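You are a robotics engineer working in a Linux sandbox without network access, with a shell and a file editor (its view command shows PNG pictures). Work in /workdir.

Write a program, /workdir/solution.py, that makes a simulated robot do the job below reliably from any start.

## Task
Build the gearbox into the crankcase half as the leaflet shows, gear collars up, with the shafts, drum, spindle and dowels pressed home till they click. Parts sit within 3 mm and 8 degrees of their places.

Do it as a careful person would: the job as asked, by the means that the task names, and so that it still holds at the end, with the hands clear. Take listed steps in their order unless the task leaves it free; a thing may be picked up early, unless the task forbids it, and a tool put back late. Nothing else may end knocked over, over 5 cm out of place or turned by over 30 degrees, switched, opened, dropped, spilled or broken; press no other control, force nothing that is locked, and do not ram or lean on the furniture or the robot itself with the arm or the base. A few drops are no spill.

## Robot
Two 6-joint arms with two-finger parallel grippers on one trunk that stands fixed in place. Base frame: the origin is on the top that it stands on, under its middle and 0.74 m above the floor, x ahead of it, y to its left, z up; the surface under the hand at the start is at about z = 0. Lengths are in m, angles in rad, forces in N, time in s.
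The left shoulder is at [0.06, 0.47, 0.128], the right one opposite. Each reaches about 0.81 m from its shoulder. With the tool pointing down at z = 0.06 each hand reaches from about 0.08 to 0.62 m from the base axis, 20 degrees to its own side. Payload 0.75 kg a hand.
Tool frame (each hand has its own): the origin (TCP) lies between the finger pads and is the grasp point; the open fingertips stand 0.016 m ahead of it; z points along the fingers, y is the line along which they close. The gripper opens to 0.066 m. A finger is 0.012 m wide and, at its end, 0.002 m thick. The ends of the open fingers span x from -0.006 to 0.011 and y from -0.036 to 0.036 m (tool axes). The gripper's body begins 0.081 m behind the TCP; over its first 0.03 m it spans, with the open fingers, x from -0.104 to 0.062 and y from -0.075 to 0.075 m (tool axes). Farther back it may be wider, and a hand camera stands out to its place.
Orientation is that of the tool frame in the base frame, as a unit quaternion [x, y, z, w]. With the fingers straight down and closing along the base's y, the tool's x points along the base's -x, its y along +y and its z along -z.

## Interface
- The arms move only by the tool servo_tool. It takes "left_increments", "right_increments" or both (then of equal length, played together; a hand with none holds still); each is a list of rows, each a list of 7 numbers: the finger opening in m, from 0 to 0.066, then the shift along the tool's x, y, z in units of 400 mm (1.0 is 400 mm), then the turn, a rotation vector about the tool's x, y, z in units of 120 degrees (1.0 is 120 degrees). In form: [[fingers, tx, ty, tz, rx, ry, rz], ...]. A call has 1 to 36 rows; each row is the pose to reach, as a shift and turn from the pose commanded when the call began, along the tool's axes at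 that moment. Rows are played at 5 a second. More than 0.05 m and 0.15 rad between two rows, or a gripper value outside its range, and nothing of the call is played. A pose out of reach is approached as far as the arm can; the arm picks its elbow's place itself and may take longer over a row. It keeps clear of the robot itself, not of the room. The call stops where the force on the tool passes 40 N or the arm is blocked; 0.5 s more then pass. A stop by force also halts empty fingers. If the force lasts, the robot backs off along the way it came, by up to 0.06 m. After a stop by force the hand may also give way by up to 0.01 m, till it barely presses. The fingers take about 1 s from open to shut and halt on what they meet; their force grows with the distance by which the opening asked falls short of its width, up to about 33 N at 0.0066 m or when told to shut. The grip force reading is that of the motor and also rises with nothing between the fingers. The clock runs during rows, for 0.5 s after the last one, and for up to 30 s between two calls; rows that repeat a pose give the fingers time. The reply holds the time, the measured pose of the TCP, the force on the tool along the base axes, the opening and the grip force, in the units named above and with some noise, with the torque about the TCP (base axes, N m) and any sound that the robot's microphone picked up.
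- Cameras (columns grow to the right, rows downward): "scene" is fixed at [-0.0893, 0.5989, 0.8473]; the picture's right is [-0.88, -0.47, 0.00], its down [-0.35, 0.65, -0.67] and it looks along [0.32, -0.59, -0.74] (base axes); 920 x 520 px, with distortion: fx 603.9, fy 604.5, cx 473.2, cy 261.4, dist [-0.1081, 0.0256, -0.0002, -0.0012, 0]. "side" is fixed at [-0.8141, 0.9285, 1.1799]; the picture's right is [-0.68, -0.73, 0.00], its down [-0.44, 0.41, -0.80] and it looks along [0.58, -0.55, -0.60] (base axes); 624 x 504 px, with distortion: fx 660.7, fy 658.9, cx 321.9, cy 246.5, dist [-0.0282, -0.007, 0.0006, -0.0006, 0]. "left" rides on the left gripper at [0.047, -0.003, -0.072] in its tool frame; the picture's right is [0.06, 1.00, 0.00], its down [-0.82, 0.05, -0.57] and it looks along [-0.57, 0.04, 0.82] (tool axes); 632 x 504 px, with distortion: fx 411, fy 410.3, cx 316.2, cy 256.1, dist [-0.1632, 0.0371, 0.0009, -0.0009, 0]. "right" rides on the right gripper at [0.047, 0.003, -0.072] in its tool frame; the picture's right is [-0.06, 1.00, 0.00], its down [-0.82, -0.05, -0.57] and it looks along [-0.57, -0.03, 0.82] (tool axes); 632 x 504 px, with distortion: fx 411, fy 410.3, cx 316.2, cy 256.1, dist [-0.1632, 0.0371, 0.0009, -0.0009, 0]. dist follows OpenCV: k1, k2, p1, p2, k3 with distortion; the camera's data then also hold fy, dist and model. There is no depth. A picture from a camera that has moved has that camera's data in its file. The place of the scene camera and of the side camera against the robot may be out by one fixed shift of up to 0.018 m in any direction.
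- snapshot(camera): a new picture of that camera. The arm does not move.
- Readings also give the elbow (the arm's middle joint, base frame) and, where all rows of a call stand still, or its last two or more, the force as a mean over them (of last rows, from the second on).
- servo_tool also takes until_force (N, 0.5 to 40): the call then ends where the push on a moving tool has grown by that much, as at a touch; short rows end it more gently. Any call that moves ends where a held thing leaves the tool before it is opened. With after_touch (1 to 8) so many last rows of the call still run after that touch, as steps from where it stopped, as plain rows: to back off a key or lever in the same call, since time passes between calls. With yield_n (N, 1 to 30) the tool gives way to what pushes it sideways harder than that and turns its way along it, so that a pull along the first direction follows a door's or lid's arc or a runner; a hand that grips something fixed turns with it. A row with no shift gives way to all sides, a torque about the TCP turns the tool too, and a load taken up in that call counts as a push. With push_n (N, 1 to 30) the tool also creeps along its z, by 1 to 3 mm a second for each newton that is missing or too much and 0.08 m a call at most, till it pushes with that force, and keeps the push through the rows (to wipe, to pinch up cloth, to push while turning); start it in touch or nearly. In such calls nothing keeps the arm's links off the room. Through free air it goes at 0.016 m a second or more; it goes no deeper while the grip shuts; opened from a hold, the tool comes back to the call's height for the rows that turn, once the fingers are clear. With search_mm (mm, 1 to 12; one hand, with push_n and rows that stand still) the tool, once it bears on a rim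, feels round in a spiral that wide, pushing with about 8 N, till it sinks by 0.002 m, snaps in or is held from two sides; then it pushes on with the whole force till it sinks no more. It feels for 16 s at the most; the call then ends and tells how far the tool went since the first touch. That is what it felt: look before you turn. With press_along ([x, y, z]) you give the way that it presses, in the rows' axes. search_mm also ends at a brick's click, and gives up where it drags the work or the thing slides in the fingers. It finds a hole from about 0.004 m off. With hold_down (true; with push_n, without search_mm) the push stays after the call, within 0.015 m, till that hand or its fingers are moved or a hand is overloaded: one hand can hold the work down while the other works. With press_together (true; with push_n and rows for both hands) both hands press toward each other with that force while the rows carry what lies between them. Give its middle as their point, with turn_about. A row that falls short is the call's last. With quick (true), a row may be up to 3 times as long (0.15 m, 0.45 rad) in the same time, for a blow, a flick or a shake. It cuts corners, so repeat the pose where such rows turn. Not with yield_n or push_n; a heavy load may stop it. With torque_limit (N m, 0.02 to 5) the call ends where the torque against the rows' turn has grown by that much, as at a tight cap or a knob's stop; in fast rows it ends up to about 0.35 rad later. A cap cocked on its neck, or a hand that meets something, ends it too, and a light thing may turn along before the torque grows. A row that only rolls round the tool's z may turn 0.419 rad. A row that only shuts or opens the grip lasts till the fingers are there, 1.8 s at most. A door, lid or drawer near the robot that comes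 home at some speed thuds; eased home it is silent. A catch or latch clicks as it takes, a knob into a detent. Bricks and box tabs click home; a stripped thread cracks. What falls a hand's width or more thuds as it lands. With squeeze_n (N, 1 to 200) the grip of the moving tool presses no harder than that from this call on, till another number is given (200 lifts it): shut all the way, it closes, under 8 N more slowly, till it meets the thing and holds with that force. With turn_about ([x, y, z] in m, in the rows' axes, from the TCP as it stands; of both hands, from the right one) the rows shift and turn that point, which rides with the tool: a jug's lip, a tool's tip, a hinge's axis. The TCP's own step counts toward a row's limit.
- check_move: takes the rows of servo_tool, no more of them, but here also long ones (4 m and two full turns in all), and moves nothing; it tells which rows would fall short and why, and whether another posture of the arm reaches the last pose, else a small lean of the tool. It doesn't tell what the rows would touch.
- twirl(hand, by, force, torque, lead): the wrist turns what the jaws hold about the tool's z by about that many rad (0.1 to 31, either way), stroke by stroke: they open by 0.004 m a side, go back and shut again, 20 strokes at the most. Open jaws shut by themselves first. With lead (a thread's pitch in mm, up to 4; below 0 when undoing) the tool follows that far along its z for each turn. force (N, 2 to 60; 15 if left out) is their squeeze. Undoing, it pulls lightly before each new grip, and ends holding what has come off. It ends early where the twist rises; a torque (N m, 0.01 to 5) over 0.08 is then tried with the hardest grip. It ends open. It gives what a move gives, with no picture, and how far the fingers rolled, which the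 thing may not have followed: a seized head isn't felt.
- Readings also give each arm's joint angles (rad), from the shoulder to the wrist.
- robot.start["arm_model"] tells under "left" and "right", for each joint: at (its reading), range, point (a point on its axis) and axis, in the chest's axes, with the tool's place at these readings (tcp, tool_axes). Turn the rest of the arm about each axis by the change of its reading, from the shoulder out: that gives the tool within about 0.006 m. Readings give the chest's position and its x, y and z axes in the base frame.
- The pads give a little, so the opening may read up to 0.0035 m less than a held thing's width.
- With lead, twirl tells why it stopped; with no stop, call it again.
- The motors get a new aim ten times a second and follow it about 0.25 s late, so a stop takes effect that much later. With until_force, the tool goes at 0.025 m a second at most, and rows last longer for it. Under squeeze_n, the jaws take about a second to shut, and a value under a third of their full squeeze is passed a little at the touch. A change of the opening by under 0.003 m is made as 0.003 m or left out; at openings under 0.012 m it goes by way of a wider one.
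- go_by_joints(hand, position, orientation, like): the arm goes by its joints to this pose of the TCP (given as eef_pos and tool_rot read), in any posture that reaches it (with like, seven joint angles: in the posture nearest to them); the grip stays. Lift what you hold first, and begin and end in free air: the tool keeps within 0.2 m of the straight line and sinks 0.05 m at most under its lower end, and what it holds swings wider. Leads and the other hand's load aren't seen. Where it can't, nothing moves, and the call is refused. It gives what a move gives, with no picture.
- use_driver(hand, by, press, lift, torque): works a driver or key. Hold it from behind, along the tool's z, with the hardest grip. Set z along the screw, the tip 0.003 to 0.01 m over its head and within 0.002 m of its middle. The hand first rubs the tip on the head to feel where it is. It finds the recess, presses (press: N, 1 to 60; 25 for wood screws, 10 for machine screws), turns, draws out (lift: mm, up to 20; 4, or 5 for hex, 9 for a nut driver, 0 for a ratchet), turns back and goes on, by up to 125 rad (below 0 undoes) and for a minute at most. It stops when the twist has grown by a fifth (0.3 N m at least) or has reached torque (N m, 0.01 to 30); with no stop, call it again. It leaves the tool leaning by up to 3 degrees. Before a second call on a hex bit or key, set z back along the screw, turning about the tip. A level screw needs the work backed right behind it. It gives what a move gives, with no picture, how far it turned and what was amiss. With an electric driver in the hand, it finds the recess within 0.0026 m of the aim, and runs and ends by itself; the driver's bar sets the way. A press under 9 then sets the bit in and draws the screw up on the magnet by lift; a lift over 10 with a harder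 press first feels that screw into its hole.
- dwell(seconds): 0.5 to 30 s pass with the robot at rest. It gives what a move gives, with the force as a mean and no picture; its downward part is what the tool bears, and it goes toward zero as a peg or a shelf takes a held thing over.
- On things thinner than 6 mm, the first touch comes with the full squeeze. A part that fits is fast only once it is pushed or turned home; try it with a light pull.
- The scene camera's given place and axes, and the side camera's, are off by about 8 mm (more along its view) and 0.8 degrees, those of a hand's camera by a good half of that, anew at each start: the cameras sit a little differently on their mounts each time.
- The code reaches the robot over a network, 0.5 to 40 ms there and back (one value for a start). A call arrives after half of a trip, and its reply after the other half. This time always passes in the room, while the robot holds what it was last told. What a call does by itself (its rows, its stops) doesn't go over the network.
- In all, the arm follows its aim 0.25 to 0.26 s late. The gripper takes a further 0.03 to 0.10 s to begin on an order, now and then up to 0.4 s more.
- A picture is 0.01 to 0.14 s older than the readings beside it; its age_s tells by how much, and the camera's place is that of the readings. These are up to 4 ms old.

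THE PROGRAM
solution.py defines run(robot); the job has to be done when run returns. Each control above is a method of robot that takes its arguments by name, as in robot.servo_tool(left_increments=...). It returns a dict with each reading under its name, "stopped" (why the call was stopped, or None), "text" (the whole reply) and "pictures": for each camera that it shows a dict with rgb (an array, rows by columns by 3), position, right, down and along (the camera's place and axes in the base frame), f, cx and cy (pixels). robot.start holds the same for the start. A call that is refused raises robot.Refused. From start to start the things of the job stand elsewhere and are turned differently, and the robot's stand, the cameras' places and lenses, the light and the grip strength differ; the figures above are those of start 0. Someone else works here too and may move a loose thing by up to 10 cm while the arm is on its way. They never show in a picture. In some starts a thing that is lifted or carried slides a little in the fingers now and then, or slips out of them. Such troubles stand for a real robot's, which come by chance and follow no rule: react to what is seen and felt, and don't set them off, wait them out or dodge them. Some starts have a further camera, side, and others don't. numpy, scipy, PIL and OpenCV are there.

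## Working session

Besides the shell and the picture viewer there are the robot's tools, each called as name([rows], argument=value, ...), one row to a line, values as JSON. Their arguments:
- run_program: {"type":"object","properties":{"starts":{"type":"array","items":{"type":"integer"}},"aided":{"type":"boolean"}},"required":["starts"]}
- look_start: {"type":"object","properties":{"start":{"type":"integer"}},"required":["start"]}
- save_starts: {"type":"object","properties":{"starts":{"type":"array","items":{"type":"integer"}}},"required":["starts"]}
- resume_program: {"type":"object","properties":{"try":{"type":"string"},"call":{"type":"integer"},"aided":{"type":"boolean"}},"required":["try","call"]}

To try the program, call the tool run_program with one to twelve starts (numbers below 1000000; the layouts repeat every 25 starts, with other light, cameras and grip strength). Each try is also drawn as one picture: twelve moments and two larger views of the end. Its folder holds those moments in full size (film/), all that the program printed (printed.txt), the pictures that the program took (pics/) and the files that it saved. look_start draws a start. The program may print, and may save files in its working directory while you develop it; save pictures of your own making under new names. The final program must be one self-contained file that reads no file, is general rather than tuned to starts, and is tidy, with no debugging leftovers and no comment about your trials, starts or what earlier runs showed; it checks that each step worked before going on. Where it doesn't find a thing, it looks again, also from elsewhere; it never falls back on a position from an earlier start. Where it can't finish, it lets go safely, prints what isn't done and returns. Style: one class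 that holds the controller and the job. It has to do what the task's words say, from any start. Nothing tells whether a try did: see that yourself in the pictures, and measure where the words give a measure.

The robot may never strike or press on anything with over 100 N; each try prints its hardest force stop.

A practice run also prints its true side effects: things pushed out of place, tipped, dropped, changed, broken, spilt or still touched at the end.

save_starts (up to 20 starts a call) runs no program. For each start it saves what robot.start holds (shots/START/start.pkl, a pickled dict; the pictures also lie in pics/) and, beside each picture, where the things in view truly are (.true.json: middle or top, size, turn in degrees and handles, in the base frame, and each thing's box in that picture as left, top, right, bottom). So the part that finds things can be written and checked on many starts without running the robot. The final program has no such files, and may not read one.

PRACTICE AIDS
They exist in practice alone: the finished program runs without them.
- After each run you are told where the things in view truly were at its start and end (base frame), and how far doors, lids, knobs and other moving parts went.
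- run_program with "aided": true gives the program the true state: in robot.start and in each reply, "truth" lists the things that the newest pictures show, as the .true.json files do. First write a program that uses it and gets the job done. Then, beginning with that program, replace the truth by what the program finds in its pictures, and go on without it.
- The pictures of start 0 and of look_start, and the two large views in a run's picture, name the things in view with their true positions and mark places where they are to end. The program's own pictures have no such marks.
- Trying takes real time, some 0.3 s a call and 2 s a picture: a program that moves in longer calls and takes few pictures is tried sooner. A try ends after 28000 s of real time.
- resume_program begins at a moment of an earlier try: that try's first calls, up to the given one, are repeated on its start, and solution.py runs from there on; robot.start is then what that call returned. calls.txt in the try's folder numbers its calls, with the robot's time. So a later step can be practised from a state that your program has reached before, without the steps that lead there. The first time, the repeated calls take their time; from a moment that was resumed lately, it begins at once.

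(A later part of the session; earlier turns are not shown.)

```bash
cd /workdir && sed -n 1,420p gearbox.py
```

```text
"""Builds the gearbox into the crankcase half, in the leaflet's order.

Lengths are in millimetres, angles in radians, and poses are 4 x 4 matrices in the base frame.
"""
from itertools import product
from types import SimpleNamespace as Record

import cv2
import numpy as np
from scipy.ndimage import map_coordinates
from scipy.optimize import least_squares, linear_sum_assignment

DEG = np.pi / 180
X, Y, Z = np.eye(3)


# ---------------------------------------------------------------- poses

def shift(x=0.0, y=0.0, z=0.0):
    pose = np.eye(4)
    pose[:3, 3] = x, y, z
    return pose


def turn(rotation_vector):
    pose = np.eye(4)
    pose[:3, :3] = cv2.Rodrigues(np.asarray(rotation_vector, float))[0]
    return pose


def motion(twist):
    """The pose for a shift and a rotation vector."""
    pose = turn(twist[3:])
    pose[:3, 3] = twist[:3]
    return pose


def twist_of(pose):
    rotation = pose[:3, :3]
    axis = np.array([rotation[2, 1] - rotation[1, 2], rotation[0, 2] - rotation[2, 0],
                     rotation[1, 0] - rotation[0, 1]]) / 2
    sine, cosine = np.linalg.norm(axis), (np.trace(rotation) - 1) / 2
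    if cosine < -0.99:
        return np.r_[pose[:3, 3], cv2.Rodrigues(rotation)[0].ravel()]
    return np.r_[pose[:3, 3], axis * (np.arctan2(sine, cosine) / max(sine, 1e-12))]


def inverse(pose):
    result = np.eye(4)
    result[:3, :3] = pose[:3, :3].T
    result[:3, 3] = -pose[:3, 3] @ pose[:3, :3]
    return result


def carry(pose, points):
    return np.asarray(points, float) @ pose[:3, :3].T + pose[:3, 3]


def unit(vectors):
    return vectors / np.maximum(np.linalg.norm(vectors, axis=-1, keepdims=True), 1e-12)


def pointing_down(heading=0.0, lean=0.0):
    """The tool's attitude; with a lean above zero the fingertips lead along the heading."""
    return turn(Z * heading) @ turn(Y * (np.pi - lean))


# ---------------------------------------------------------------- the arms

SIDE = {"left": -1, "right": 1}
OTHER = {"left": "right", "right": "left"}
SHOULDER = {"left": np.array([60.0, 470.0, 127.9]), "right": np.array([60.0, -470.0, 127.9])}
UPPER_ARM, FOREARM, WRIST_TO_TCP = np.array([59.5, 0.0, 300.0]), 300.0, 199.7
JOINT_RANGE = np.array([[-3.05, -1.81, 0.30, -3.05, 0.20, -3.05], [1.34, 1.22, 3.10, 3.05, 2.19, 3.05]])
JOINT_PLAY = np.array([4.5, 2.0, 3.0, 2.0, 1.5, 3.0]) * 1e-3
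JOINT_PLAY_BY_LOAD = np.array([0.0, 1.05, 0.0, 0.0, 0.0, 0.0]) * 1e-3
JOINT_SAG = np.array([0.0, 2.4, 2.6, 6.0, 2.0, 0.0]) * 1e-3
JOINT_STIFFNESS = np.array([70.0, 200.0, 220.0, 45.0, 75.0, 24.0])
CAMERA_MOUNT = {"left": motion(np.r_[47.0, -3.4, -71.3, np.array([-28.04, -26.46, 83.54]) * DEG]),
                "right": motion(np.r_[46.9, 2.5, -71.7, np.array([-26.82, -28.52, 90.14]) * DEG])}


def arm_chain(hand, joints):
    """The tool's pose, and a point on each joint's axis with that axis."""
    axes = np.array([Z * SIDE[hand], Y, Y, Z * SIDE[hand], Y, Z * SIDE[hand]])
    links = (SHOULDER[hand], np.zeros(3), UPPER_ARM, Z * FOREARM, np.zeros(3), np.zeros(3))
    pose, points, directions = np.eye(4), [], []
    for link, axis, angle in zip(links, axes, joints):
        pose = pose @ motion(np.r_[link, axis * angle])
        points.append(pose[:3, 3])
        directions.append(pose[:3, :3] @ axis)
    return pose @ shift(z=WRIST_TO_TCP), np.array(points), np.array(directions)


def arm_joints(hand, pose):
    """The elbow-up joint angles for a tool pose; a pose out of reach gives a stretched elbow."""
    wrist = pose[:3, 3] - WRIST_TO_TCP * pose[:3, 2] - SHOULDER[hand]
    upper, crook = np.linalg.norm(UPPER_ARM), np.arctan2(UPPER_ARM[0], UPPER_ARM[2])
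    bearing = np.arctan2(wrist[1], wrist[0])
    bend = np.arccos(np.clip((wrist @ wrist - upper ** 2 - FOREARM ** 2) / (2 * upper * FOREARM), -1, 1))
    pitch = (np.arctan2(np.hypot(wrist[0], wrist[1]), wrist[2])
             - np.arctan2(FOREARM * np.sin(bend), upper + FOREARM * np.cos(bend)))
    rest = (turn(Z * bearing) @ turn(Y * (pitch + bend))).T @ pose
    side = SIDE[hand]
    return np.array([bearing * side, pitch - crook, bend + crook, np.arctan2(rest[1, 2], rest[0, 2]) * side,
                     np.arccos(np.clip(rest[2, 2], -1, 1)), np.arctan2(rest[2, 1], -rest[2, 0]) * side])


def within_reach(hand, pose):
    """The pose, drawn toward the shoulder at its own height if it lies too far out."""
    wrist = pose[:3, 3] - WRIST_TO_TCP * pose[:3, 2] - SHOULDER[hand]
    spread = np.hypot(wrist[0], wrist[1])
    excess = max(0.0, 1 - np.sqrt(max(598 ** 2 - wrist[2] ** 2, 1.0)) / spread)
    return shift(*(-excess * wrist[:2])) @ pose


def joint_margin(joints):
    """How far the joints are from their limits, and the upper arm from leaning out over the stand's side."""
    return min((joints - JOINT_RANGE[0]).min(), (JOINT_RANGE[1] - joints).min(),
               0.19 + np.sin(joints[1]) * np.sin(joints[0]))


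def sag_and_play(hand, joints):
    """How far the arm's weight turns each joint, and how far a motor must lead its joint to overcome friction."""
    tool, points, axes = arm_chain(hand, joints)
    torque = np.zeros(6)
    for mass, centre, carried_by in ((0.8, 0.3 * points[1] + 0.7 * points[2], 2),
                                     (0.9, 0.5 * (points[2] + points[3]), 3),
                                     (0.9, carry(tool, [-10, 0, -125]), 6)):
        lever = centre - points[:carried_by]
        torque[:carried_by] += 9.81e-3 * mass * (lever[:, 0] * axes[:carried_by, 1] - lever[:, 1] * axes[:carried_by, 0])
    return JOINT_SAG * torque, JOINT_PLAY + JOINT_PLAY_BY_LOAD * abs(torque)


# ---------------------------------------------------------------- shapes

def disc(radius, bottom, top, x=0.0, y=0.0):
    """A solid is an upright prism: centre, yaw, half length, half width, corner radius, bottom, top."""
    return x, y, 0.0, 0.0, 0.0, radius, bottom, top


def block(start, end, width, bottom, top):
    (x, y), (dx, dy) = np.add(start, end) / 2, np.subtract(end, start)
    return x, y, np.arctan2(dy, dx), np.hypot(dx, dy) / 2, width / 2, 0.0, bottom, top


def wall(corners, width, bottom, top):
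    return [block(start, end, width, bottom, top) for start, end in zip(corners, corners[1:])]


def distances(solids, points):
    """The signed distance from each point to the nearest of the solids."""
    x, y, yaw, length, width, radius, bottom, top = np.asarray(solids, np.float32).T
    points = np.asarray(points, np.float32)
    dx, dy = points[..., :1] - x, points[..., 1:2] - y
    along = abs(dx * np.cos(yaw) + dy * np.sin(yaw)) - length
    across = abs(dy * np.cos(yaw) - dx * np.sin(yaw)) - width
    flat = np.hypot(np.maximum(along, 0), np.maximum(across, 0)) + np.minimum(np.maximum(along, across), 0) - radius
    tall = np.maximum(points[..., 2:] - top, bottom - points[..., 2:])
    return (np.hypot(np.maximum(flat, 0), np.maximum(tall, 0)) + np.minimum(np.maximum(flat, tall), 0)).min(-1)


def outline(solid, spacing):
    """Points round a solid's footprint, and their outward normals."""
    x, y, yaw, length, width, radius = solid[:6]
    if radius:
        angles = np.linspace(0, 2 * np.pi, int(2 * np.pi * radius / spacing) + 4, endpoint=False)
        normals = np.c_[np.cos(angles), np.sin(angles), 0 * angles]
        return [x, y, 0] + radius * normals, normals
    corners = np.array([[1, 1, 0], [-1, 1, 0], [-1, -1, 0], [1, -1, 0]]) * [length, width, 0]
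    sides = [np.linspace(a, b, int(np.linalg.norm(b - a) / spacing) + 1, endpoint=False)
             for a, b in zip(corners, np.roll(corners, -1, 0))]
    normals = np.concatenate([np.tile(normal, (len(side), 1)) for side, normal in zip(sides, (Y, -X, -Y, X))])
    return carry(shift(x, y) @ turn(Z * yaw), np.concatenate(sides)), carry(turn(Z * yaw), normals)


def skin(solids, spacing):
    """Points on the sides of the solids."""
    return np.concatenate([outline(solid, spacing)[0] + Z * height for solid in solids
                           for height in np.linspace(solid[6], solid[7], int((solid[7] - solid[6]) / spacing) + 2)])


def finger_slice(z):
    """The finger's extent along the tool's x and, from its pad outward, along y."""
    sections = np.array([[-72, -30, 24, 8, 30], [-50, -33, 29, 7, 27], [-20, -20, 18, 3.5, 18],
                         [0, -11, 13, 1, 10], [16, -4.5, 9.5, 0, 2.5]])
    return [np.interp(z, sections[:, 0], column) for column in sections[:, 1:].T]


def finger_skin():
    slices = []
    for z in (16, 13, 10, 6, 2, -2, -7, -12, -18, -25, -32, -40, -48, -56, -64, -72):
        back, front, inner, outer = finger_slice(z)
        middle = (inner + outer) / 2
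        slices.append(outline(block((back, middle), (front, middle), outer - inner, z, z), 4.5 - z / 16)[0] + Z * z)
    return np.concatenate(slices)


FINGER = finger_skin()
FINGER_FACE = np.array([[x, 0, z] for z in np.arange(-24, 16.1, 1.0) for x in np.linspace(*finger_slice(z)[:2], 12)])
HAND_BODY = np.concatenate([
    skin([block((-38, 0), (30, 0), 158, -108, -71), block((20, 0), (64, 0), 26, -125, -68),
          block((-122, 0), (-45, 0), 58, -150, -87), block((-18, 0), (10, 0), 130, -72, -71),
          block((-100, 0), (-65, 0), 20, -88, -87)], 13),
    skin([block((-52, 0), (32, 0), 76, -235, -110)], 24)])


def hand_skin(opening):
    finger = FINGER + Y * opening / 2
    return np.concatenate([finger, finger * [1, -1, 1], HAND_BODY])


def pinch_pose(x, y, low, high, attitude):
    """The tool pose whose pads reach down to `low` and, up to `high`, are centred on the place."""
    face = carry(attitude, FINGER_FACE)
    lowest = face[:, 2].min()
    centre = face[face[:, 2] <= lowest + high - low].mean(0)
    return shift(x - centre[0], y - centre[1], low - lowest) @ attitude


# ---------------------------------------------------------------- the parts

UNSEEN, BENCH, RED, STEEL, BROWN, YELLOW = range(6)


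def model(kind, colour, solids, profiles=(), body=None):
    """A part as it stands when built in, with its origin on its axis at its foot.

    `solids` are what it bumps with. In a picture it shows its `profiles` and the upright edges of its `body`.
    """
    points = skin(solids, 6)
    corners = [np.concatenate([outline(solid, 3)[0] + Z * height for height in solid[6:]]) for solid in solids]
    return Record(kind=kind, colour=colour, solids=np.array(solids), skin=points, corners=corners,
                  body=np.array(body or solids), profiles=profiles, middle=((points.min(0) + points.max(0)) / 2).round(),
                  height=max(solid[7] for solid in solids), radius=max(solid[5] for solid in solids))


def rings(*circles, centre=(0, 0)):
    """Profiles for radii and heights. A profile is a closed line of corners, anticlockwise, with its bottom and top."""
    angles = np.linspace(0, 2 * np.pi, 41)
    return [(centre + radius * np.c_[np.cos(angles), np.sin(angles)], height, height) for radius, height in circles]


def rectangle(length, width, bottom, top):
    return np.array([(1, 1), (-1, 1), (-1, -1), (1, -1), (1, 1)]) * [length / 2, width / 2], bottom, top


def gear(diameter, height):
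    radius, collar = diameter / 2, disc(12, 10, height)
    grooves = [(radius - inset, 10) for inset in (3.0, 4.2) if radius > 17]
    return model("gear", STEEL, [disc(radius, 0, 10), collar],
                 rings((7.6, height), (12, height), (12, 10), (radius + 1.8, 10), *grooves), [collar])


def shaft(colour, solids, circles):
    return model("shaft", colour, [disc(5, 0, 11.5), *solids], rings((4.6, 0), *circles))


PRONG = [(47, 14.7), (39, 14.7), (30.5, 11), (25.5, 3)]
FORK_SIDE = np.array([(28.7, 3), (31.5, 9), (38, 12.7), (47.8, 12.8), (47.8, 16.8), (40.5, 17.2), (36, 16.3),
                      (29, 12.2), (24.5, 6), (6, 6)])
FORK_PROFILE = np.r_[FORK_SIDE[::-1] * [1, -1], FORK_SIDE], 0, 4
PINION_TEETH = [(radius, (18 * tooth + flank) * DEG) for tooth in range(21)
                for radius, flank in ((13.3, -5.8), (16.4, -2.5), (16.4, 2.5), (13.3, 5.8))][:81]
PINION_PROFILE = np.array([(radius * np.cos(angle), radius * np.sin(angle)) for radius, angle in PINION_TEETH]), 10, 10
SHAFT_TIP = [disc(6.7, 78, 85), disc(5.6, 86.5, 89)]
MODELS = {
    "mainshaft": shaft(STEEL, [disc(10.1, 11.5, 27.5), disc(7.3, 27.5, 78), *SHAFT_TIP],
                       [(10.1, 21.5), (10.1, 27.5), (6.7, 78), (5, 89)]),
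    "countershaft": shaft(STEEL, [disc(7.3, 11.5, 78), *SHAFT_TIP], [(7.2, 11.5), (6.7, 78), (5, 89)]),
    "kick spindle": shaft(BROWN, [disc(12.2, 11.5, 15), disc(7.5, 15, 102.5), disc(5.5, 102.5, 104.5)],
                          [(12.2, 11.5), (12, 15), (7.5, 15), (7.5, 102.5), (5.5, 104.5)]),
    "largest countershaft gear": gear(58, 16),
    "large countershaft gear": gear(52, 16),
    "small countershaft gear": gear(46, 16),
    "smallest countershaft gear": gear(37, 13),
    "small mainshaft gear": gear(26, 16),
    "medium mainshaft gear": gear(32, 16),
    "large mainshaft gear": gear(42, 13),
    "kick pinion": model("gear", BROWN, [disc(14.5, 0, 10)], [*rings((7.6, 10)), PINION_PROFILE], [disc(12.6, 0, 10)]),
    "shift fork": model("fork", YELLOW, [disc(8, 0, 16), block((5, 0), (27, 0), 11.5, 0, 4), *wall(PRONG, 4.3, 0, 4),
                                           *wall(np.multiply(PRONG, [1, -1]), 4.3, 0, 4)],
                        [*rings((5.3, 16), (8, 16), (8, 0)), FORK_PROFILE], [disc(8, 0, 16)]),
    "thrust washer": model("washer", STEEL, [disc(13, 0, 2)], rings((7.7, 2), (13, 2), (13, 0))),
    "shift drum": model("drum", STEEL, [disc(5, 0, 12), disc(15, 12, 68), disc(6, 68, 80)],
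                        rings((4.7, 0), (5, 12), (15, 12), (15, 68), (6, 68), (5.7, 80))),
    "oil strainer": model("strainer", STEEL, [block((-18, 0), (18, 0), 5, 0, 34)], [rectangle(36, 5, 0, 34)]),
    "case dowel": model("dowel", STEEL, [disc(5, 0, 24)], rings((3.4, 0), (4, 0), (5, 1), (5, 23), (4, 24), (3.4, 24)),
                        [disc(5, 1, 23)])}

MAIN, COUNTER, RAIL, SPINDLE, DRUM = (0, 0), (0, -40), (35.7, -20), (-23.7, -77.8), (63, -20)
DOWELS = (-50, 72), (52, -94)


def stage(name, place, seat, entry, drops=(0,), yaw=0.0):
    """A part's place in the case, the heights of its foot when seated and when entering, and where it may be let go."""
    return Record(name=name, place=place, seat=seat, entry=entry, drops=drops, yaw=yaw * DEG)


STAGES = (
    stage("mainshaft", MAIN, 28.5, 40, (0, 3)), stage("countershaft", COUNTER, 28.5, 40, (0, 3)),
    stage("largest countershaft gear", COUNTER, 40, 117.5, (0, 8, 16)),
    stage("small mainshaft gear", MAIN, 56, 117.5, (0, 8)), stage("large countershaft gear", COUNTER, 56, 117.5, (0, 8)),
    stage("shift fork", RAIL, 66, 106.5, yaw=-150.7),
    stage("medium mainshaft gear", MAIN, 72, 117.5, (0, 8)), stage("small countershaft gear", COUNTER, 72, 117.5, (0, 8)),
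    stage("shift fork", RAIL, 82, 106.5, yaw=150.7),
    stage("large mainshaft gear", MAIN, 88, 117.5, (0, 6)), stage("smallest countershaft gear", COUNTER, 88, 117.5, (0, 6)),
    stage("thrust washer", MAIN, 101, 117.5, (1, 4)), stage("thrust washer", COUNTER, 101, 117.5, (1, 4)),
    stage("kick spindle", SPINDLE, 28.5, 40, (0, 3)), stage("shift drum", DRUM, 28.5, 40, (0, 3)),
    stage("kick pinion", SPINDLE, 45, 133, (0, 8, 16, 26)), stage("oil strainer", (-43, 22), 27, 44, (0, 5), 90),
    stage("case dowel", DOWELS[0], 45, 55, (0, 2, 4)), stage("case dowel", DOWELS[1], 45, 55, (0, 2, 4)))
PRESSED = ("shaft", "drum", "dowel")
LEAST_DEPTH = {"shaft": 5, "drum": 5, "dowel": 3, "gear": 9, "washer": 7, "fork": 20, "strainer": 5}

RIM = [(-59, -75), (-60, 0), (-56, 50), (-47, 85), (-30, 106), (0, 114), (30, 108), (48, 90), (55, 60), (63, 30),
       (82, 5), (87, -20), (81, -55), (62, -86), (35, -100), (-10, -111), (-40, -104), (-54, -92), (-59, -75)]
CASE = [block((-80, -2.5), (110, -2.5), 265, 0, 8), block((-55, -5), (50, -5), 190, 0, 22), *wall(RIM, 9, 0, 54),
        disc(19.5, 0, 40, *MAIN), disc(19.5, 0, 40, *COUNTER), disc(33.5, 0, 39, 6, 72), disc(12, 0, 40, *SPINDLE),
        disc(12, 0, 40, *DRUM), *(disc(10, 0, 55, *place) for place in DOWELS), disc(7, 0, 66, *RAIL), disc(5, 0, 106.5, *RAIL),
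        block((-43.2, 0), (-43.2, 8), 13, 0, 44), block((-43.2, 36), (-43.2, 44), 13, 0, 44),
        *(disc(7, 0, 54, *lug) for lug in ((-62, 33), (-62, -77), (-12, -113), (75, -58), (87, 2), (55, 72), (42, 101), (-14, 114))),
        *(disc(8, 0, 15, x, y) for x in (-68, 98) for y in (-123, 118))]
ROBOT = [disc(54, 0, 65), disc(42, 0, 130), disc(28, 0, 260, -20),
         *(disc(radius, 0, top, *SHOULDER[hand][:2]) for hand in SIDE for radius, top in ((108, 16), (72, 90), (64, 200)))]
RACKS = (
    Record(length=213, width=46, ribs=[],
           slots=(("mainshaft", shift(-80.5, 0, 6)), ("countershaft", shift(-30.5, 0, 6)), ("kick spindle", shift(79.5, 0, 6)))),
    Record(length=136, width=90, ribs=[block((-29, 11), (-29, 43), 7, 0, 24), block((27, 11), (27, 43), 7, 0, 24),
                                       block((14, -21), (60, -21), 18, 0, 24)],
           slots=(("thrust washer", shift(-29, 27, 24)), ("thrust washer", shift(27, 27, 24)), ("oil strainer", shift(37, -21, 16)))))
RACK_TOP = 16.0


# ---------------------------------------------------------------- pictures

def project(view, points):
    local = carry(inverse(view.camera), points)
    depth = np.maximum(local[..., 2], 1.0)
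    x, y = np.clip(local[..., 0] / depth, -1.4, 1.4), np.clip(local[..., 1] / depth, -1.4, 1.4)
    k1, k2, p1, p2 = view.distortion[:4]
    r2 = x * x + y * y
    gain = 1 + k1 * r2 + k2 * r2 * r2
    bent = np.stack([x * gain + 2 * p1 * x * y + p2 * (r2 + 2 * x * x),
                     y * gain + p1 * (r2 + 2 * y * y) + 2 * p2 * x * y], -1)
    return bent * view.focal + view.centre


def sight_lines(view, pixels):
    matrix = np.array([[view.focal[0], 0, view.centre[0]], [0, view.focal[1], view.centre[1]], [0, 0, 1]])
    flat = cv2.undistortPointsIter(np.asarray(pixels, float).reshape(-1, 1, 2), matrix, view.distortion,
                                   None, None, (cv2.TERM_CRITERIA_COUNT, 12, 0)).reshape(-1, 2)
    return np.c_[flat, np.ones(len(flat))] @ view.camera[:3, :3].T


def onto_level(view, pixels, height):
    lines, eye = sight_lines(view, pixels), view.camera[:3, 3]
    return eye + lines * ((height - eye[2]) / np.minimum(lines[:, 2], -1e-3))[:, None]


def sample(image, pixels):
    return map_coordinates(image, [pixels[..., 1], pixels[..., 0]], order=1, mode="nearest")


def colour_channels(rgb):
    red, green, blue = cv2.split(cv2.GaussianBlur(rgb.astype(np.float32), (0, 0), 0.7))
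    return {"light": np.log((red + green + blue) / 3 + 8), "red": 2 * (red - green) / (red + green + 16),
            "blue": 2 * (blue - red) / (blue + red + 16)}


def finger_mask(view):
    mask = np.zeros(view.rgb.shape[:2], np.uint8)
    camera = Record(**{**vars(view), "camera": inverse(view.tool) @ view.camera})
    for side in (1, -1):
        finger = (FINGER[FINGER[:, 2] > -58] + Y * (view.width / 2 - 0.3)) * [1, side, 1]
        cv2.fillConvexPoly(mask, cv2.convexHull(project(camera, finger).astype(np.int32)), 1)
    return cv2.dilate(mask, np.ones((5, 5), np.uint8)) > 0


def edge_field(view):
    """Edge strength and direction at each pixel, as a complex number of twice the normal's angle."""
    if not hasattr(view, "edges"):
        field = 0
        for name, gain in (("light", 1.0), ("red", 1.3), ("blue", 1.6)):
            smooth = cv2.GaussianBlur(view.channels[name], (0, 0), 0.5 if name == "light" else 0.9)
            field = field + (gain / 8 * (cv2.Sobel(smooth, -1, 1, 0) + 1j * cv2.Sobel(smooth, -1, 0, 1))) ** 2
        view.hidden = finger_mask(view)
        view.edges = np.where(view.hidden, 0, field).astype(np.complex64)
    return view.edges


def visible_edges(view, shape, pose, spacing):
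    """Points on the part's edges that the camera can see, in the part's frame, with their picture normals."""
    eye, points, tangents = carry(inverse(pose), view.camera[:3, 3]), [], []
    for solid in shape.body:
        x, y, _, _, _, radius, bottom, top = solid
        if radius:
            tangent = np.arccos(min(1.0, radius / np.hypot(eye[0] - x, eye[1] - y)))
            angles = np.arctan2(eye[1] - y, eye[0] - x) + np.array([-tangent, tangent])
            posts = np.c_[x + radius * np.cos(angles), y + radius * np.sin(angles), [0, 0]]
        else:
            posts = outline(solid, np.inf)[0]
        heights = np.arange(bottom + spacing, top - spacing / 2, spacing)[:, None] if top - bottom > 2.5 else np.zeros((0, 1))
        points += [post + heights * Z for post in posts]
        tangents += [np.tile(Z, (len(posts) * len(heights), 1))]
    for corners, bottom, top in shape.profiles:
        lengths = np.r_[0, np.cumsum(np.linalg.norm(np.diff(corners, axis=0), axis=1))]
        marks = np.linspace(0.2, lengths[-1] - 0.2, int(lengths[-1] / spacing) + 8)
        rim, before, after = (np.c_[np.interp(at, lengths, corners[:, 0]), np.interp(at, lengths, corners[:, 1]), 0 * at]
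                              for at in (marks, marks - 0.2, marks + 0.2))
        directions = unit(after - before)
        facing = (((eye - rim) * np.cross(directions, Z)).sum(1) > 0) & (bottom < top)
        points += [rim + Z * top, rim[facing] + Z * bottom]
        tangents += [directions, directions[facing]]
    points, tangents = np.concatenate(points), np.concatenate(tangents)
    rays = points[:, None] + unit(eye - points)[:, None] * np.geomspace(1.2, 90, 16)[:, None]
    clear = (distances(shape.body, rays) > -0.12).all(1)
    points, tangents = points[clear], tangents[clear]
    pixels = project(view, carry(pose, points))
    along = unit(project(view, carry(pose, points + 0.1 * tangents)) - pixels)
    edge_field(view)
```

```bash
cd /workdir && sed -n 420,800p gearbox.py
```

```text
    edge_field(view)
    shown = (pixels > 4).all(1) & (pixels < np.array(view.rgb.shape[1::-1]) - 5).all(1)
    shown[shown] = ~view.hidden[tuple(pixels[shown].round().astype(int).T[::-1])]
    return points[shown], np.c_[along[:, 1], -along[:, 0]][shown]


def edge_match(view, pixels, normals):
    """How well the picture has an edge with these normals at these pixels, from -1 to 1, and its strength."""
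    field = sample(edge_field(view), pixels)
    strength = (field * (normals[..., 0] - 1j * normals[..., 1]) ** 2).real
    return strength / (abs(field) + 0.025 ** 2), np.sqrt(np.maximum(strength, 0))


def fit_part(views, shape, pose, freedom):
    """Fits a part's edges to pictures, from a pose that may be off by a few of `freedom`'s twists.

    The twists are in the part's frame. Gives the pose and the share of its edges that were found.
    """
    spacing = max(0.7, min(np.linalg.norm(view.camera[:3, 3] - pose[:3, 3]) for view in views) / 130)

    def linearised(weights):
        moved = pose @ motion(weights @ freedom)
        for view in views:
            points, normals = visible_edges(view, shape, moved, spacing)
            pixels = project(view, carry(moved, points))
            slopes = np.stack([project(view, carry(pose @ motion(weights @ freedom + 0.05 * twist), points)) - pixels
                               for twist in freedom], -1) / 0.05
            yield view, pixels, normals, slopes

    def refine(weights, reaches):
        for reach in reaches:
            rows, misses, trust = [], [], []
            for view, pixels, normals, slopes in linearised(weights):
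                steps = np.arange(-reach - 0.5, reach + 0.6, 0.5)
                match, strength = edge_match(view, pixels[:, None] + steps[:, None] * normals[:, None], normals[:, None])
                middle = strength[:, 1:-1]
                peaks = (middle >= strength[:, :-2]) & (middle > strength[:, 2:]) & (match[:, 1:-1] > 0.3)
                merit = peaks * np.sqrt(middle) * match[:, 1:-1] / (1 + (steps[1:-1] / reach) ** 2)
                best, each = merit.argmax(1) + 1, np.arange(len(pixels))
                before, peak, after = (strength[each, best + k] for k in (-1, 0, 1))
                misses.append(steps[best] + 0.25 * (before - after) / np.minimum(before - 2 * peak + after, -1e-9))
                trust.append(np.where(merit.max(1) > 0, match[each, best], 0))
                rows.append(np.einsum("nak,na->nk", slopes, normals))
            rows, misses, trust = map(np.concatenate, (rows, misses, trust))
            misses, step = np.where(trust > 0, misses, 0), np.zeros(len(freedom))
            for _ in range(4):
                weight = 0.3 * trust / (1 + ((misses - rows @ step) / (0.4 + reach / 5)) ** 2)
                step = np.linalg.solve(rows.T * weight @ rows + np.eye(len(freedom)), rows.T * weight @ misses - weights)
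            weights = weights + step
        found = (trust * np.exp(-(misses - rows @ step) ** 2 / 2)).sum() / max(len(trust), 40)
        return found - 0.002 * weights @ weights, weights, found

    trials = np.random.default_rng(0).normal(size=(2500, len(freedom)))
    scores = -0.004 * (trials ** 2).sum(1)
    for view, pixels, normals, slopes in linearised(np.zeros(len(freedom))):
        some = slice(None, None, len(pixels) // 120 + 1)
        field = edge_field(view) / (abs(edge_field(view)) + 0.025 ** 2)
        field = cv2.GaussianBlur(field.real, (0, 0), 1.5) + 1j * cv2.GaussianBlur(field.imag, (0, 0), 1.5)
        spots = (pixels[some] + np.einsum("nak,tk->tna", slopes[some], trials)).round().astype(int)
        values = field[spots[..., 1].clip(0, field.shape[0] - 1), spots[..., 0].clip(0, field.shape[1] - 1)]
        scores += (values @ (normals[some, 0] - 1j * normals[some, 1]) ** 2).real / max(values.shape[1], 30) / len(views)
    starts = [np.zeros(len(freedom)), *trials[np.argsort(-scores)[:3]]]
    _, weights, _ = max((refine(start, (4, 3, 2)) for start in starts), key=lambda result: result[0])
    _, weights, found = refine(weights, (2, 2))
    return pose @ motion(weights @ freedom), found


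def freedoms(pose, frame, shifts, turns):
    """Twists of a part at `pose`, along and about the axes of another frame, of the sizes given."""
    local = inverse(pose) @ frame
    axes, origin = local[:3, :3].T, local[:3, 3]
    twists = [np.r_[axis * size, 0, 0, 0] for axis, size in zip(axes, shifts)]
    twists += [np.r_[np.cross(origin, axis), axis] * size * DEG for axis, size in zip(axes, turns)]
    return np.array([twist for twist in twists if twist.any()])


# ---------------------------------------------------------------- finding things

CELL = 2.0
GRID = np.stack(np.meshgrid(np.arange(-80, 820, CELL), np.arange(-620, 620, CELL), [0.0], indexing="ij"), -1)[:, :, 0]
WORK_AREA = (abs(GRID[..., 0] - 370) < 370) & (abs(GRID[..., 1]) < 540)
SURVEY = ((520, 0), (330, 160), (130, 110), (150, 320), (350, 350), (480, 190), (600, 340),
          (130, -90), (320, -190), (160, -290), (350, -390), (480, -210), (600, -350))


def tints(view):
    """The colour of each pixel, judged against the grey of the fingers."""
    if not hasattr(view, "tints"):
        edge_field(view)
        blue, red = (view.channels[name] - np.median(view.channels[name][view.hidden]) for name in ("blue", "red"))
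        glare = view.channels["light"] > np.log(222)
        bench = ((blue > 0.16) & ~view.hidden & ~glare).astype(np.float32)
        level = (cv2.blur(blue * bench, (121, 121)) + 0.02 * 0.28) / (cv2.blur(bench, (121, 121)) + 0.02)
        view.tints = np.select([view.hidden, glare, blue > level - 0.13, red > 0.66, blue > -0.3, red > -0.34 * blue],
                               [UNSEEN, STEEL, BENCH, RED, STEEL, BROWN], YELLOW).astype(np.uint8)
    return view.tints


def tints_at(view, points):
    pixels = project(view, points).astype(np.float32)
    return cv2.remap(tints(view), pixels[..., 0], pixels[..., 1], cv2.INTER_NEAREST)


def chart(views, heights):
    """For each cell of the grid at these heights, the share of each colour in what the views show of it."""
    points, votes = GRID + Z * np.asarray(heights)[..., None], np.zeros((6, *GRID.shape[:2]), np.float32)
    for view in views:
        lines = view.camera[:3, 3] - points
        steepness = lines[..., 2] / np.linalg.norm(lines, axis=-1)
        votes += (tints_at(view, points) == np.arange(6)[:, None, None]) * (steepness > 0.45) * steepness ** 4
    return votes / np.maximum(votes[BENCH:].sum(0), 1e-9)


def patches(mask, width):
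    """The cells of each connected patch that is at least so wide, as points."""
    size = int(width / CELL)
    kernel = cv2.getStructuringElement(cv2.MORPH_ELLIPSE, (size, size))
    count, labels = cv2.connectedComponents(cv2.morphologyEx(mask.astype(np.uint8), cv2.MORPH_OPEN, kernel))
    return [GRID[labels == label] for label in range(1, count)]


def widened(mask, margin):
    size = 2 * int(margin / CELL) + 1
    return cv2.dilate(np.uint8(mask), cv2.getStructuringElement(cv2.MORPH_ELLIPSE, (size, size))) > 0


def cells_near(point, radius):
    return np.hypot(GRID[..., 0] - point[0], GRID[..., 1] - point[1]) < radius


def footprint(things):
    """The cells that these things cover low down."""
    mask = np.zeros(GRID.shape[:2], np.uint8)
    for thing in things:
        for solid in thing.solids:
            rim = outline(solid, 8)[0]
            points = carry(thing.pose, np.r_[rim + Z * solid[6], rim + Z * min(solid[7], solid[6] + 110)])
            cv2.fillConvexPoly(mask, cv2.convexHull(((points - GRID[0, 0])[:, 1::-1] / CELL).round().astype(np.int32)), 1)
    return mask > 0


def bounding_box(points):
    """The middle of the smallest rectangle round the points, the angle of its long side, and its sides."""
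    centre, sides, angle = cv2.minAreaRect(points[:, :2].astype(np.float32))
    return np.r_[centre, 0], (angle + 90 * (sides[0] < sides[1])) * DEG, max(sides) + CELL, min(sides) + CELL


def best_views(views, centre, radius, count=2):
    """The views that show a place most fully, most closely and against the barest ground."""
    around = (np.asarray(centre) + outline(disc(radius, 0, 0), radius / 6)[0])[None]

    def merit(view):
        colours, line = tints_at(view, around), view.camera[:3, 3] - centre
        clear = np.mean((colours == BENCH) | (colours == RED))
        return np.mean(colours != UNSEEN) ** 5 * (0.2 + clear) * line[2] ** 3 / (line @ line) ** 2

    ranked = sorted(((merit(view), index) for index, view in enumerate(views)), reverse=True)[:count]
    return [views[index] for value, index in ranked if value >= 0.5 * ranked[0][0]]


def match_silhouette(view, shape, pose, reach):
    """Slides a part over the bench to where its silhouette fits a picture best; gives the fit, to 1, and the pose."""
    scale = view.focal[0] / np.linalg.norm(view.camera[:3, 3] - pose[:3, 3])
    band, reach = int(3 * scale) + 1, int(reach * scale) + 1
    hulls = [project(view, carry(pose, points)) for points in shape.corners]
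    corner = np.floor(np.concatenate(hulls).min(0)).astype(int) - band
    size = np.minimum(np.ceil(np.concatenate(hulls).max(0)).astype(int) + band - corner, 700)
    inside = np.zeros(size[::-1], np.uint8)
    for hull in hulls:
        cv2.fillConvexPoly(inside, cv2.convexHull((hull - corner).round().astype(np.int32)), 1)
    kernel = cv2.getStructuringElement(cv2.MORPH_ELLIPSE, (2 * band + 1, 2 * band + 1))
    core, outside = cv2.erode(inside, kernel), cv2.dilate(inside, kernel) - inside
    lining = inside - core + 0.25 * core
    colours = cv2.warpAffine(tints(view), np.c_[np.eye(2), reach - corner], tuple(size + 2 * reach), flags=cv2.INTER_NEAREST)
    own = cv2.morphologyEx(np.uint8(colours == shape.colour), cv2.MORPH_CLOSE, kernel) > 0
    bare = ((colours == BENCH) | (colours == RED)) & ~own
    scores = (cv2.matchTemplate((own + 0.4 * (colours > RED) * ~own).astype(np.float32), np.float32(lining / lining.sum()), cv2.TM_CCORR)
              + cv2.matchTemplate((bare + 0.5 * ~bare * ~own).astype(np.float32), np.float32(outside / outside.sum()), cv2.TM_CCORR) - 1)
    _, score, _, spot = cv2.minMaxLoc(scores)
    centre = carry(pose, shape.middle)
    moved = onto_level(view, project(view, centre) + spot - reach, centre[2])[0]
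    return score, shift(*(moved - centre)) @ pose


def teeth_fit(views, shape, pose):
    """How toothed a gear's face looks at this model's radius, against the radius where it looks most so."""
    radii, angles, ripple = np.arange(10, 33, 0.25), np.linspace(0, 2 * np.pi, 360), 0
    points = carry(pose, radii[:, None, None] * np.c_[np.cos(angles), np.sin(angles), 0 * angles] + Z * 10)
    for view in views:
        light = sample(view.channels["light"], project(view, points))
        ripple = ripple + np.median(abs(light[:, 3:] - light[:, :-3]), axis=1)
    ripple = np.convolve(ripple, np.ones(9), "same")
    return np.interp(shape.radius + 0.2, radii, ripple) / ripple.max()


def end_for_end(shape, pose):
    return pose @ shift(z=shape.height) @ turn(X * np.pi)


def drum_by_grooves(views, pose):
    """The drum's pose, turned end for end if its grooves say so: the foot's half has two wide plain bands."""
    heights, evidence = np.arange(15, 65.1, 0.5), 0.0
    plain = 1.0 * ((heights < 19.5) | (abs(heights - 35.5) < 3))
    for view in views:
        eye = carry(inverse(pose), view.camera[:3, 3])
        angles = np.arctan2(eye[1], eye[0]) + np.linspace(-0.9, 0.9, 25)
        points = 15 * np.c_[np.cos(angles), np.sin(angles), 0 * angles][:, None] + heights[:, None] * Z
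        evidence += sample(view.channels["light"], project(view, carry(pose, points))).mean(0) @ (plain - plain[::-1])
    return pose if evidence > 0 else end_for_end(MODELS["shift drum"], pose)


def levelled(shape, pose):
    """A part set flat on the bench with its middle over the origin, turned as little as may be from its pose."""
    axis, upright = pose[:3, 2], abs(pose[2, 2]) > 0.7
    normal = np.cross(axis, Z * np.sign(axis[2]) if upright else unit(axis * [1, 1, 0]))
    rest = turn(unit(normal) * np.arcsin(np.linalg.norm(normal))) @ shift(*-pose[:3, 3]) @ pose
    centre = carry(rest, shape.middle)
    return shift(-centre[0], -centre[1], -carry(rest, np.concatenate(shape.corners))[:, 2].min()) @ rest


def resting_poses(shape):
    """The ways in which a part can lie on the bench with its middle over the origin."""
    spins = [turn(Z * angle) for angle in np.arange(0, 180 if shape.kind in ("dowel", "drum") else 360, 15) * DEG]
    if shape.kind in ("gear", "washer", "fork"):
        return [spin @ shift(-shape.middle[0]) for spin in spins[:None if shape.kind == "fork" else 1]]
    side = shift(z=shape.radius or 2.5) @ turn(Y * 90 * DEG) @ turn(Z * 90 * DEG) @ shift(z=-shape.height / 2)
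    return [spin @ side for spin in spins]


# ---------------------------------------------------------------- the case

CASE_CIRCLES = (
    (0, 0, 40, 12.85, "red", -1), (0, 0, 40, 9.2, "red", 1), (0, -40, 40, 12.85, "red", -1), (0, -40, 40, 9.2, "red", 1),
    (6, 72, 38.3, 21.4, "red", -1), (6, 72, 38.3, 15.5, "red", 1), (0, 0, 40, 19.2, "light", -1),
    (0, -40, 40, 19.2, "light", -1), (6, 72, 38.3, 33.3, "light", -1), (-23.7, -77.9, 40, 12.1, "light", -1),
    (63, -20, 40, 12.1, "light", -1), (-50, 72, 55, 9.8, "light", -1), (52, -94, 55, 9.8, "light", -1))
CASE_RINGS = [*(ring for x, y, z, radius, _, _ in CASE_CIRCLES for ring in rings((radius, z), centre=(x, y))),
              *(ring for place in (MAIN, COUNTER, SPINDLE, DRUM) for ring in rings((5.8, 39.7), centre=place)),
              *(ring for place in DOWELS for ring in rings((4.8, 54.6), centre=place)), *rings((5, 106.4), centre=RAIL)]
PLATE = np.array([[-80.0, -135.0], [110.0, -135.0], [110.0, 130.0], [-80.0, 130.0]])
PLATE_TOP = 8.0


def case_edges(eye):
    """Edge samples of the case for an eye in its frame: points, outward normals, channels, signs."""
    angles = np.linspace(0, 2 * np.pi, 48, endpoint=False)
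    spokes = np.c_[np.cos(angles), np.sin(angles), 0 * angles]
    groups = [(np.array([x, y, z]) + radius * spokes, spokes, channel, sign)
              for x, y, z, radius, channel, sign in CASE_CIRCLES]
    for start, end in zip(PLATE, np.roll(PLATE, -1, 0)):
        outward = unit(np.array([end[1] - start[1], start[0] - end[0], 0]))
        height = 0.0 if (eye[:2] - start) @ outward[:2] > 0 else PLATE_TOP
        groups.append((np.linspace([*start, height], [*end, height], 32)[1:-1], np.tile(outward, (30, 1)), "red", -1))
    return (np.concatenate([group[0] for group in groups]), np.concatenate([group[1] for group in groups]),
            np.concatenate([[group[2]] * len(group[0]) for group in groups]),
            np.concatenate([[group[3]] * len(group[0]) for group in groups]))


def find_seals(view):
    """A rough pose of the case from the red seals of its two small bearings, or None."""
    contours, nesting = cv2.findContours((view.channels["red"] > 0.45).astype(np.uint8),
                                         cv2.RETR_CCOMP, cv2.CHAIN_APPROX_NONE)
    seals = []
    for hole, links in zip(contours, nesting[0] if contours else ()):
        if links[3] < 0 or len(hole) < 24 or not 0.25 < cv2.contourArea(hole) / cv2.contourArea(contours[links[3]]) < 0.75:
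            continue
        rim = onto_level(view, contours[links[3]][:, 0], 40)[:, :2]
        centre = np.linalg.lstsq(np.c_[2 * rim, np.ones(len(rim))], (rim ** 2).sum(1), rcond=None)[0][:2]
        radii = np.linalg.norm(rim - centre, axis=1)
        if 9 < radii.mean() < 17 and radii.std() < 0.1 * radii.mean() and centre[0] < 520:
            seals.append(centre)
    if len(seals) != 2:
        return None
    counter, main = sorted(seals, key=lambda centre: centre[1])
    step = main - counter
    if not 30 < np.linalg.norm(step) < 50:
        return None
    eye = view.camera[:3, 3]
    origin = eye + (np.r_[main, 40] - eye) * 40 / np.linalg.norm(step)
    return shift(*origin) @ turn(Z * np.arctan2(-step[0], step[1])) @ shift(z=-40)


def fit_case(view, pose):
    """Fits the case's edges from a rough pose; gives the pose and its covariance, or None."""
    for reach, count in ((4, 192), (8, 288), (8, None), (6, None), (4, None), (3, None), (2, None), (2, None)):
        points, normals, channels, signs = (item[:count] for item in case_edges(carry(inverse(pose), view.camera[:3, 3])))
        pixels = project(view, carry(pose, points))
        along = unit(project(view, carry(pose, points + 0.1 * np.cross(Z, normals))) - pixels)
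        across = np.c_[along[:, 1], -along[:, 0]]
        across *= np.sign(((project(view, carry(pose, points + 0.1 * normals)) - pixels) * across).sum(1))[:, None]
        steps = np.arange(-reach - 1, reach + 1.1, 0.5)
        lines = pixels[:, None] + steps[:, None] * across[:, None]
        profile = np.where((channels == "red")[:, None], sample(view.channels["red"], lines) / 2,
                           sample(view.channels["light"], lines))
        slope = (profile[:, 2:] - profile[:, :-2]) * signs[:, None]
        best = np.clip(slope.argmax(1), 1, slope.shape[1] - 2)
        before, peak, after = (slope[np.arange(len(best)), best + k] for k in (-1, 0, 1))
        offset = steps[1:-1][best] + 0.25 * (before - after) / np.minimum(before - 2 * peak + after, -1e-9)
        good = ((peak > 0.04) & (peak >= before) & (peak >= after) & (pixels > 3).all(1)
                & (pixels < np.array(view.rgb.shape[1::-1]) - 4).all(1))
        found = (pixels + offset[:, None] * across)[good]

        def misfit(twist):
            moved = project(view, carry(pose @ motion(twist * [1, 1, 1, .01, .01, .01]), points[good]))
            return np.r_[((moved - found) * across[good]).sum(1), 0.05 * twist]

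        fit = least_squares(misfit, np.zeros(6), loss="cauchy", f_scale=max(0.3, reach / 6), max_nfev=12)
        pose = pose @ motion(fit.x * [1, 1, 1, .01, .01, .01])
    close = abs(fit.fun) < 0.5
    if close.sum() < 300 or np.median(abs(fit.fun)) > 0.42:
        return None
    jacobian = fit.jac[close] / [1, 1, 1, .01, .01, .01]
    return pose, np.linalg.inv(jacobian.T @ jacobian)


def likeliest_offset(misses, sight):
    """Where an opening most likely lies from its estimate, after touches that missed it.

    The estimate is least sure along the camera's line of sight.
    """
    steps = np.arange(-4, 4.1, 0.25)
    offsets = np.stack(np.meshgrid(steps, steps, [0.0], indexing="ij"), -1)[:, :, 0]
    spread = 0.7 ** 2 * np.eye(2) + 1.2 ** 2 * np.outer(sight[:2], sight[:2])
    belief = (1 + (offsets[..., :2] @ np.linalg.inv(spread) * offsets[..., :2]).sum(-1) / 5) ** -3.5
    for miss in misses:
        belief *= 1 - 0.8 * np.exp(-((offsets - miss)[..., :2] ** 2).sum(-1) / (2 * 0.65 ** 2))
    belief = cv2.GaussianBlur(belief, (0, 0), 2)
    return offsets[np.unravel_index(belief.argmax(), belief.shape)]


class GearboxBuilder:
    """The controller of both arms, and the job."""

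    def __init__(self, robot):
        self.robot = robot
        self.reading = dict(robot.start)
        self.offsets = {hand: np.zeros(6) for hand in SIDE}
        self.mount = {hand: CAMERA_MOUNT[hand].copy() for hand in SIDE}
        self.lead = {hand: np.zeros(6) for hand in SIDE}
        self.opening = {hand: min(66.0, self.width(hand)) for hand in SIDE}
        self.case = None
        self.sightings = []
        self.fixtures = [Record(pose=np.eye(4), solids=ROBOT)]
        self.parts = [Record(name=stage.name, model=MODELS[stage.name], solids=MODELS[stage.name].solids,
                             pose=None, find=None, built=False, ends_known=False) for stage in STAGES]
        self.racks, self.finds, self.held = {}, [], None
        self.filled = self.unchecked = np.zeros(GRID.shape[:2], bool)
        self.clutter, self.last_seen = [], np.array([300.0, 0.0, 0.0])

    # ------------------------------------------------------------ readings

    def width(self, hand):
        return 1000 * self.reading[hand + "_width"]

    def joints(self, hand):
        """The motors' angles, sharpened by the finer reading of the tool's position."""
        joints = np.delete(np.array(self.reading[hand + "_joint angles"], float), 2)
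        tool, points, axes = arm_chain(hand, joints)
        jacobian = np.cross(axes, tool[:3, 3] - points).T
        miss = 1000 * np.array(self.reading[hand + "_eef_pos"]) - tool[:3, 3]
        return joints + jacobian.T @ np.linalg.solve(jacobian @ jacobian.T + 1e3 * np.eye(3), miss)

    def true_tool(self, hand, joints, offsets=None):
        offsets = self.offsets[hand] if offsets is None else offsets
        return arm_chain(hand, joints + offsets)[0]

    def tool(self, hand):
        return self.true_tool(hand, self.joints(hand))

    def joints_for(self, hand, pose):
        return arm_joints(hand, pose) - self.offsets[hand]

    def view_of(self, hand, picture):
        read = np.eye(4)
        u, _, vt = np.linalg.svd(np.c_[picture["right"], picture["down"], picture["along"]])
        read[:3, :3], read[:3, 3] = u @ vt, 1000 * np.asarray(picture["position"])
        joints = arm_joints(hand, read @ inverse(CAMERA_MOUNT[hand]))
        tool = self.true_tool(hand, joints)
        return Record(hand=hand, joints=joints, tool=tool, camera=tool @ self.mount[hand], rgb=picture["rgb"],
                      width=self.width(hand), channels=colour_channels(picture["rgb"]),
                      focal=np.array([picture["f"], picture["fy"]]), distortion=np.asarray(picture["dist"], float),
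```

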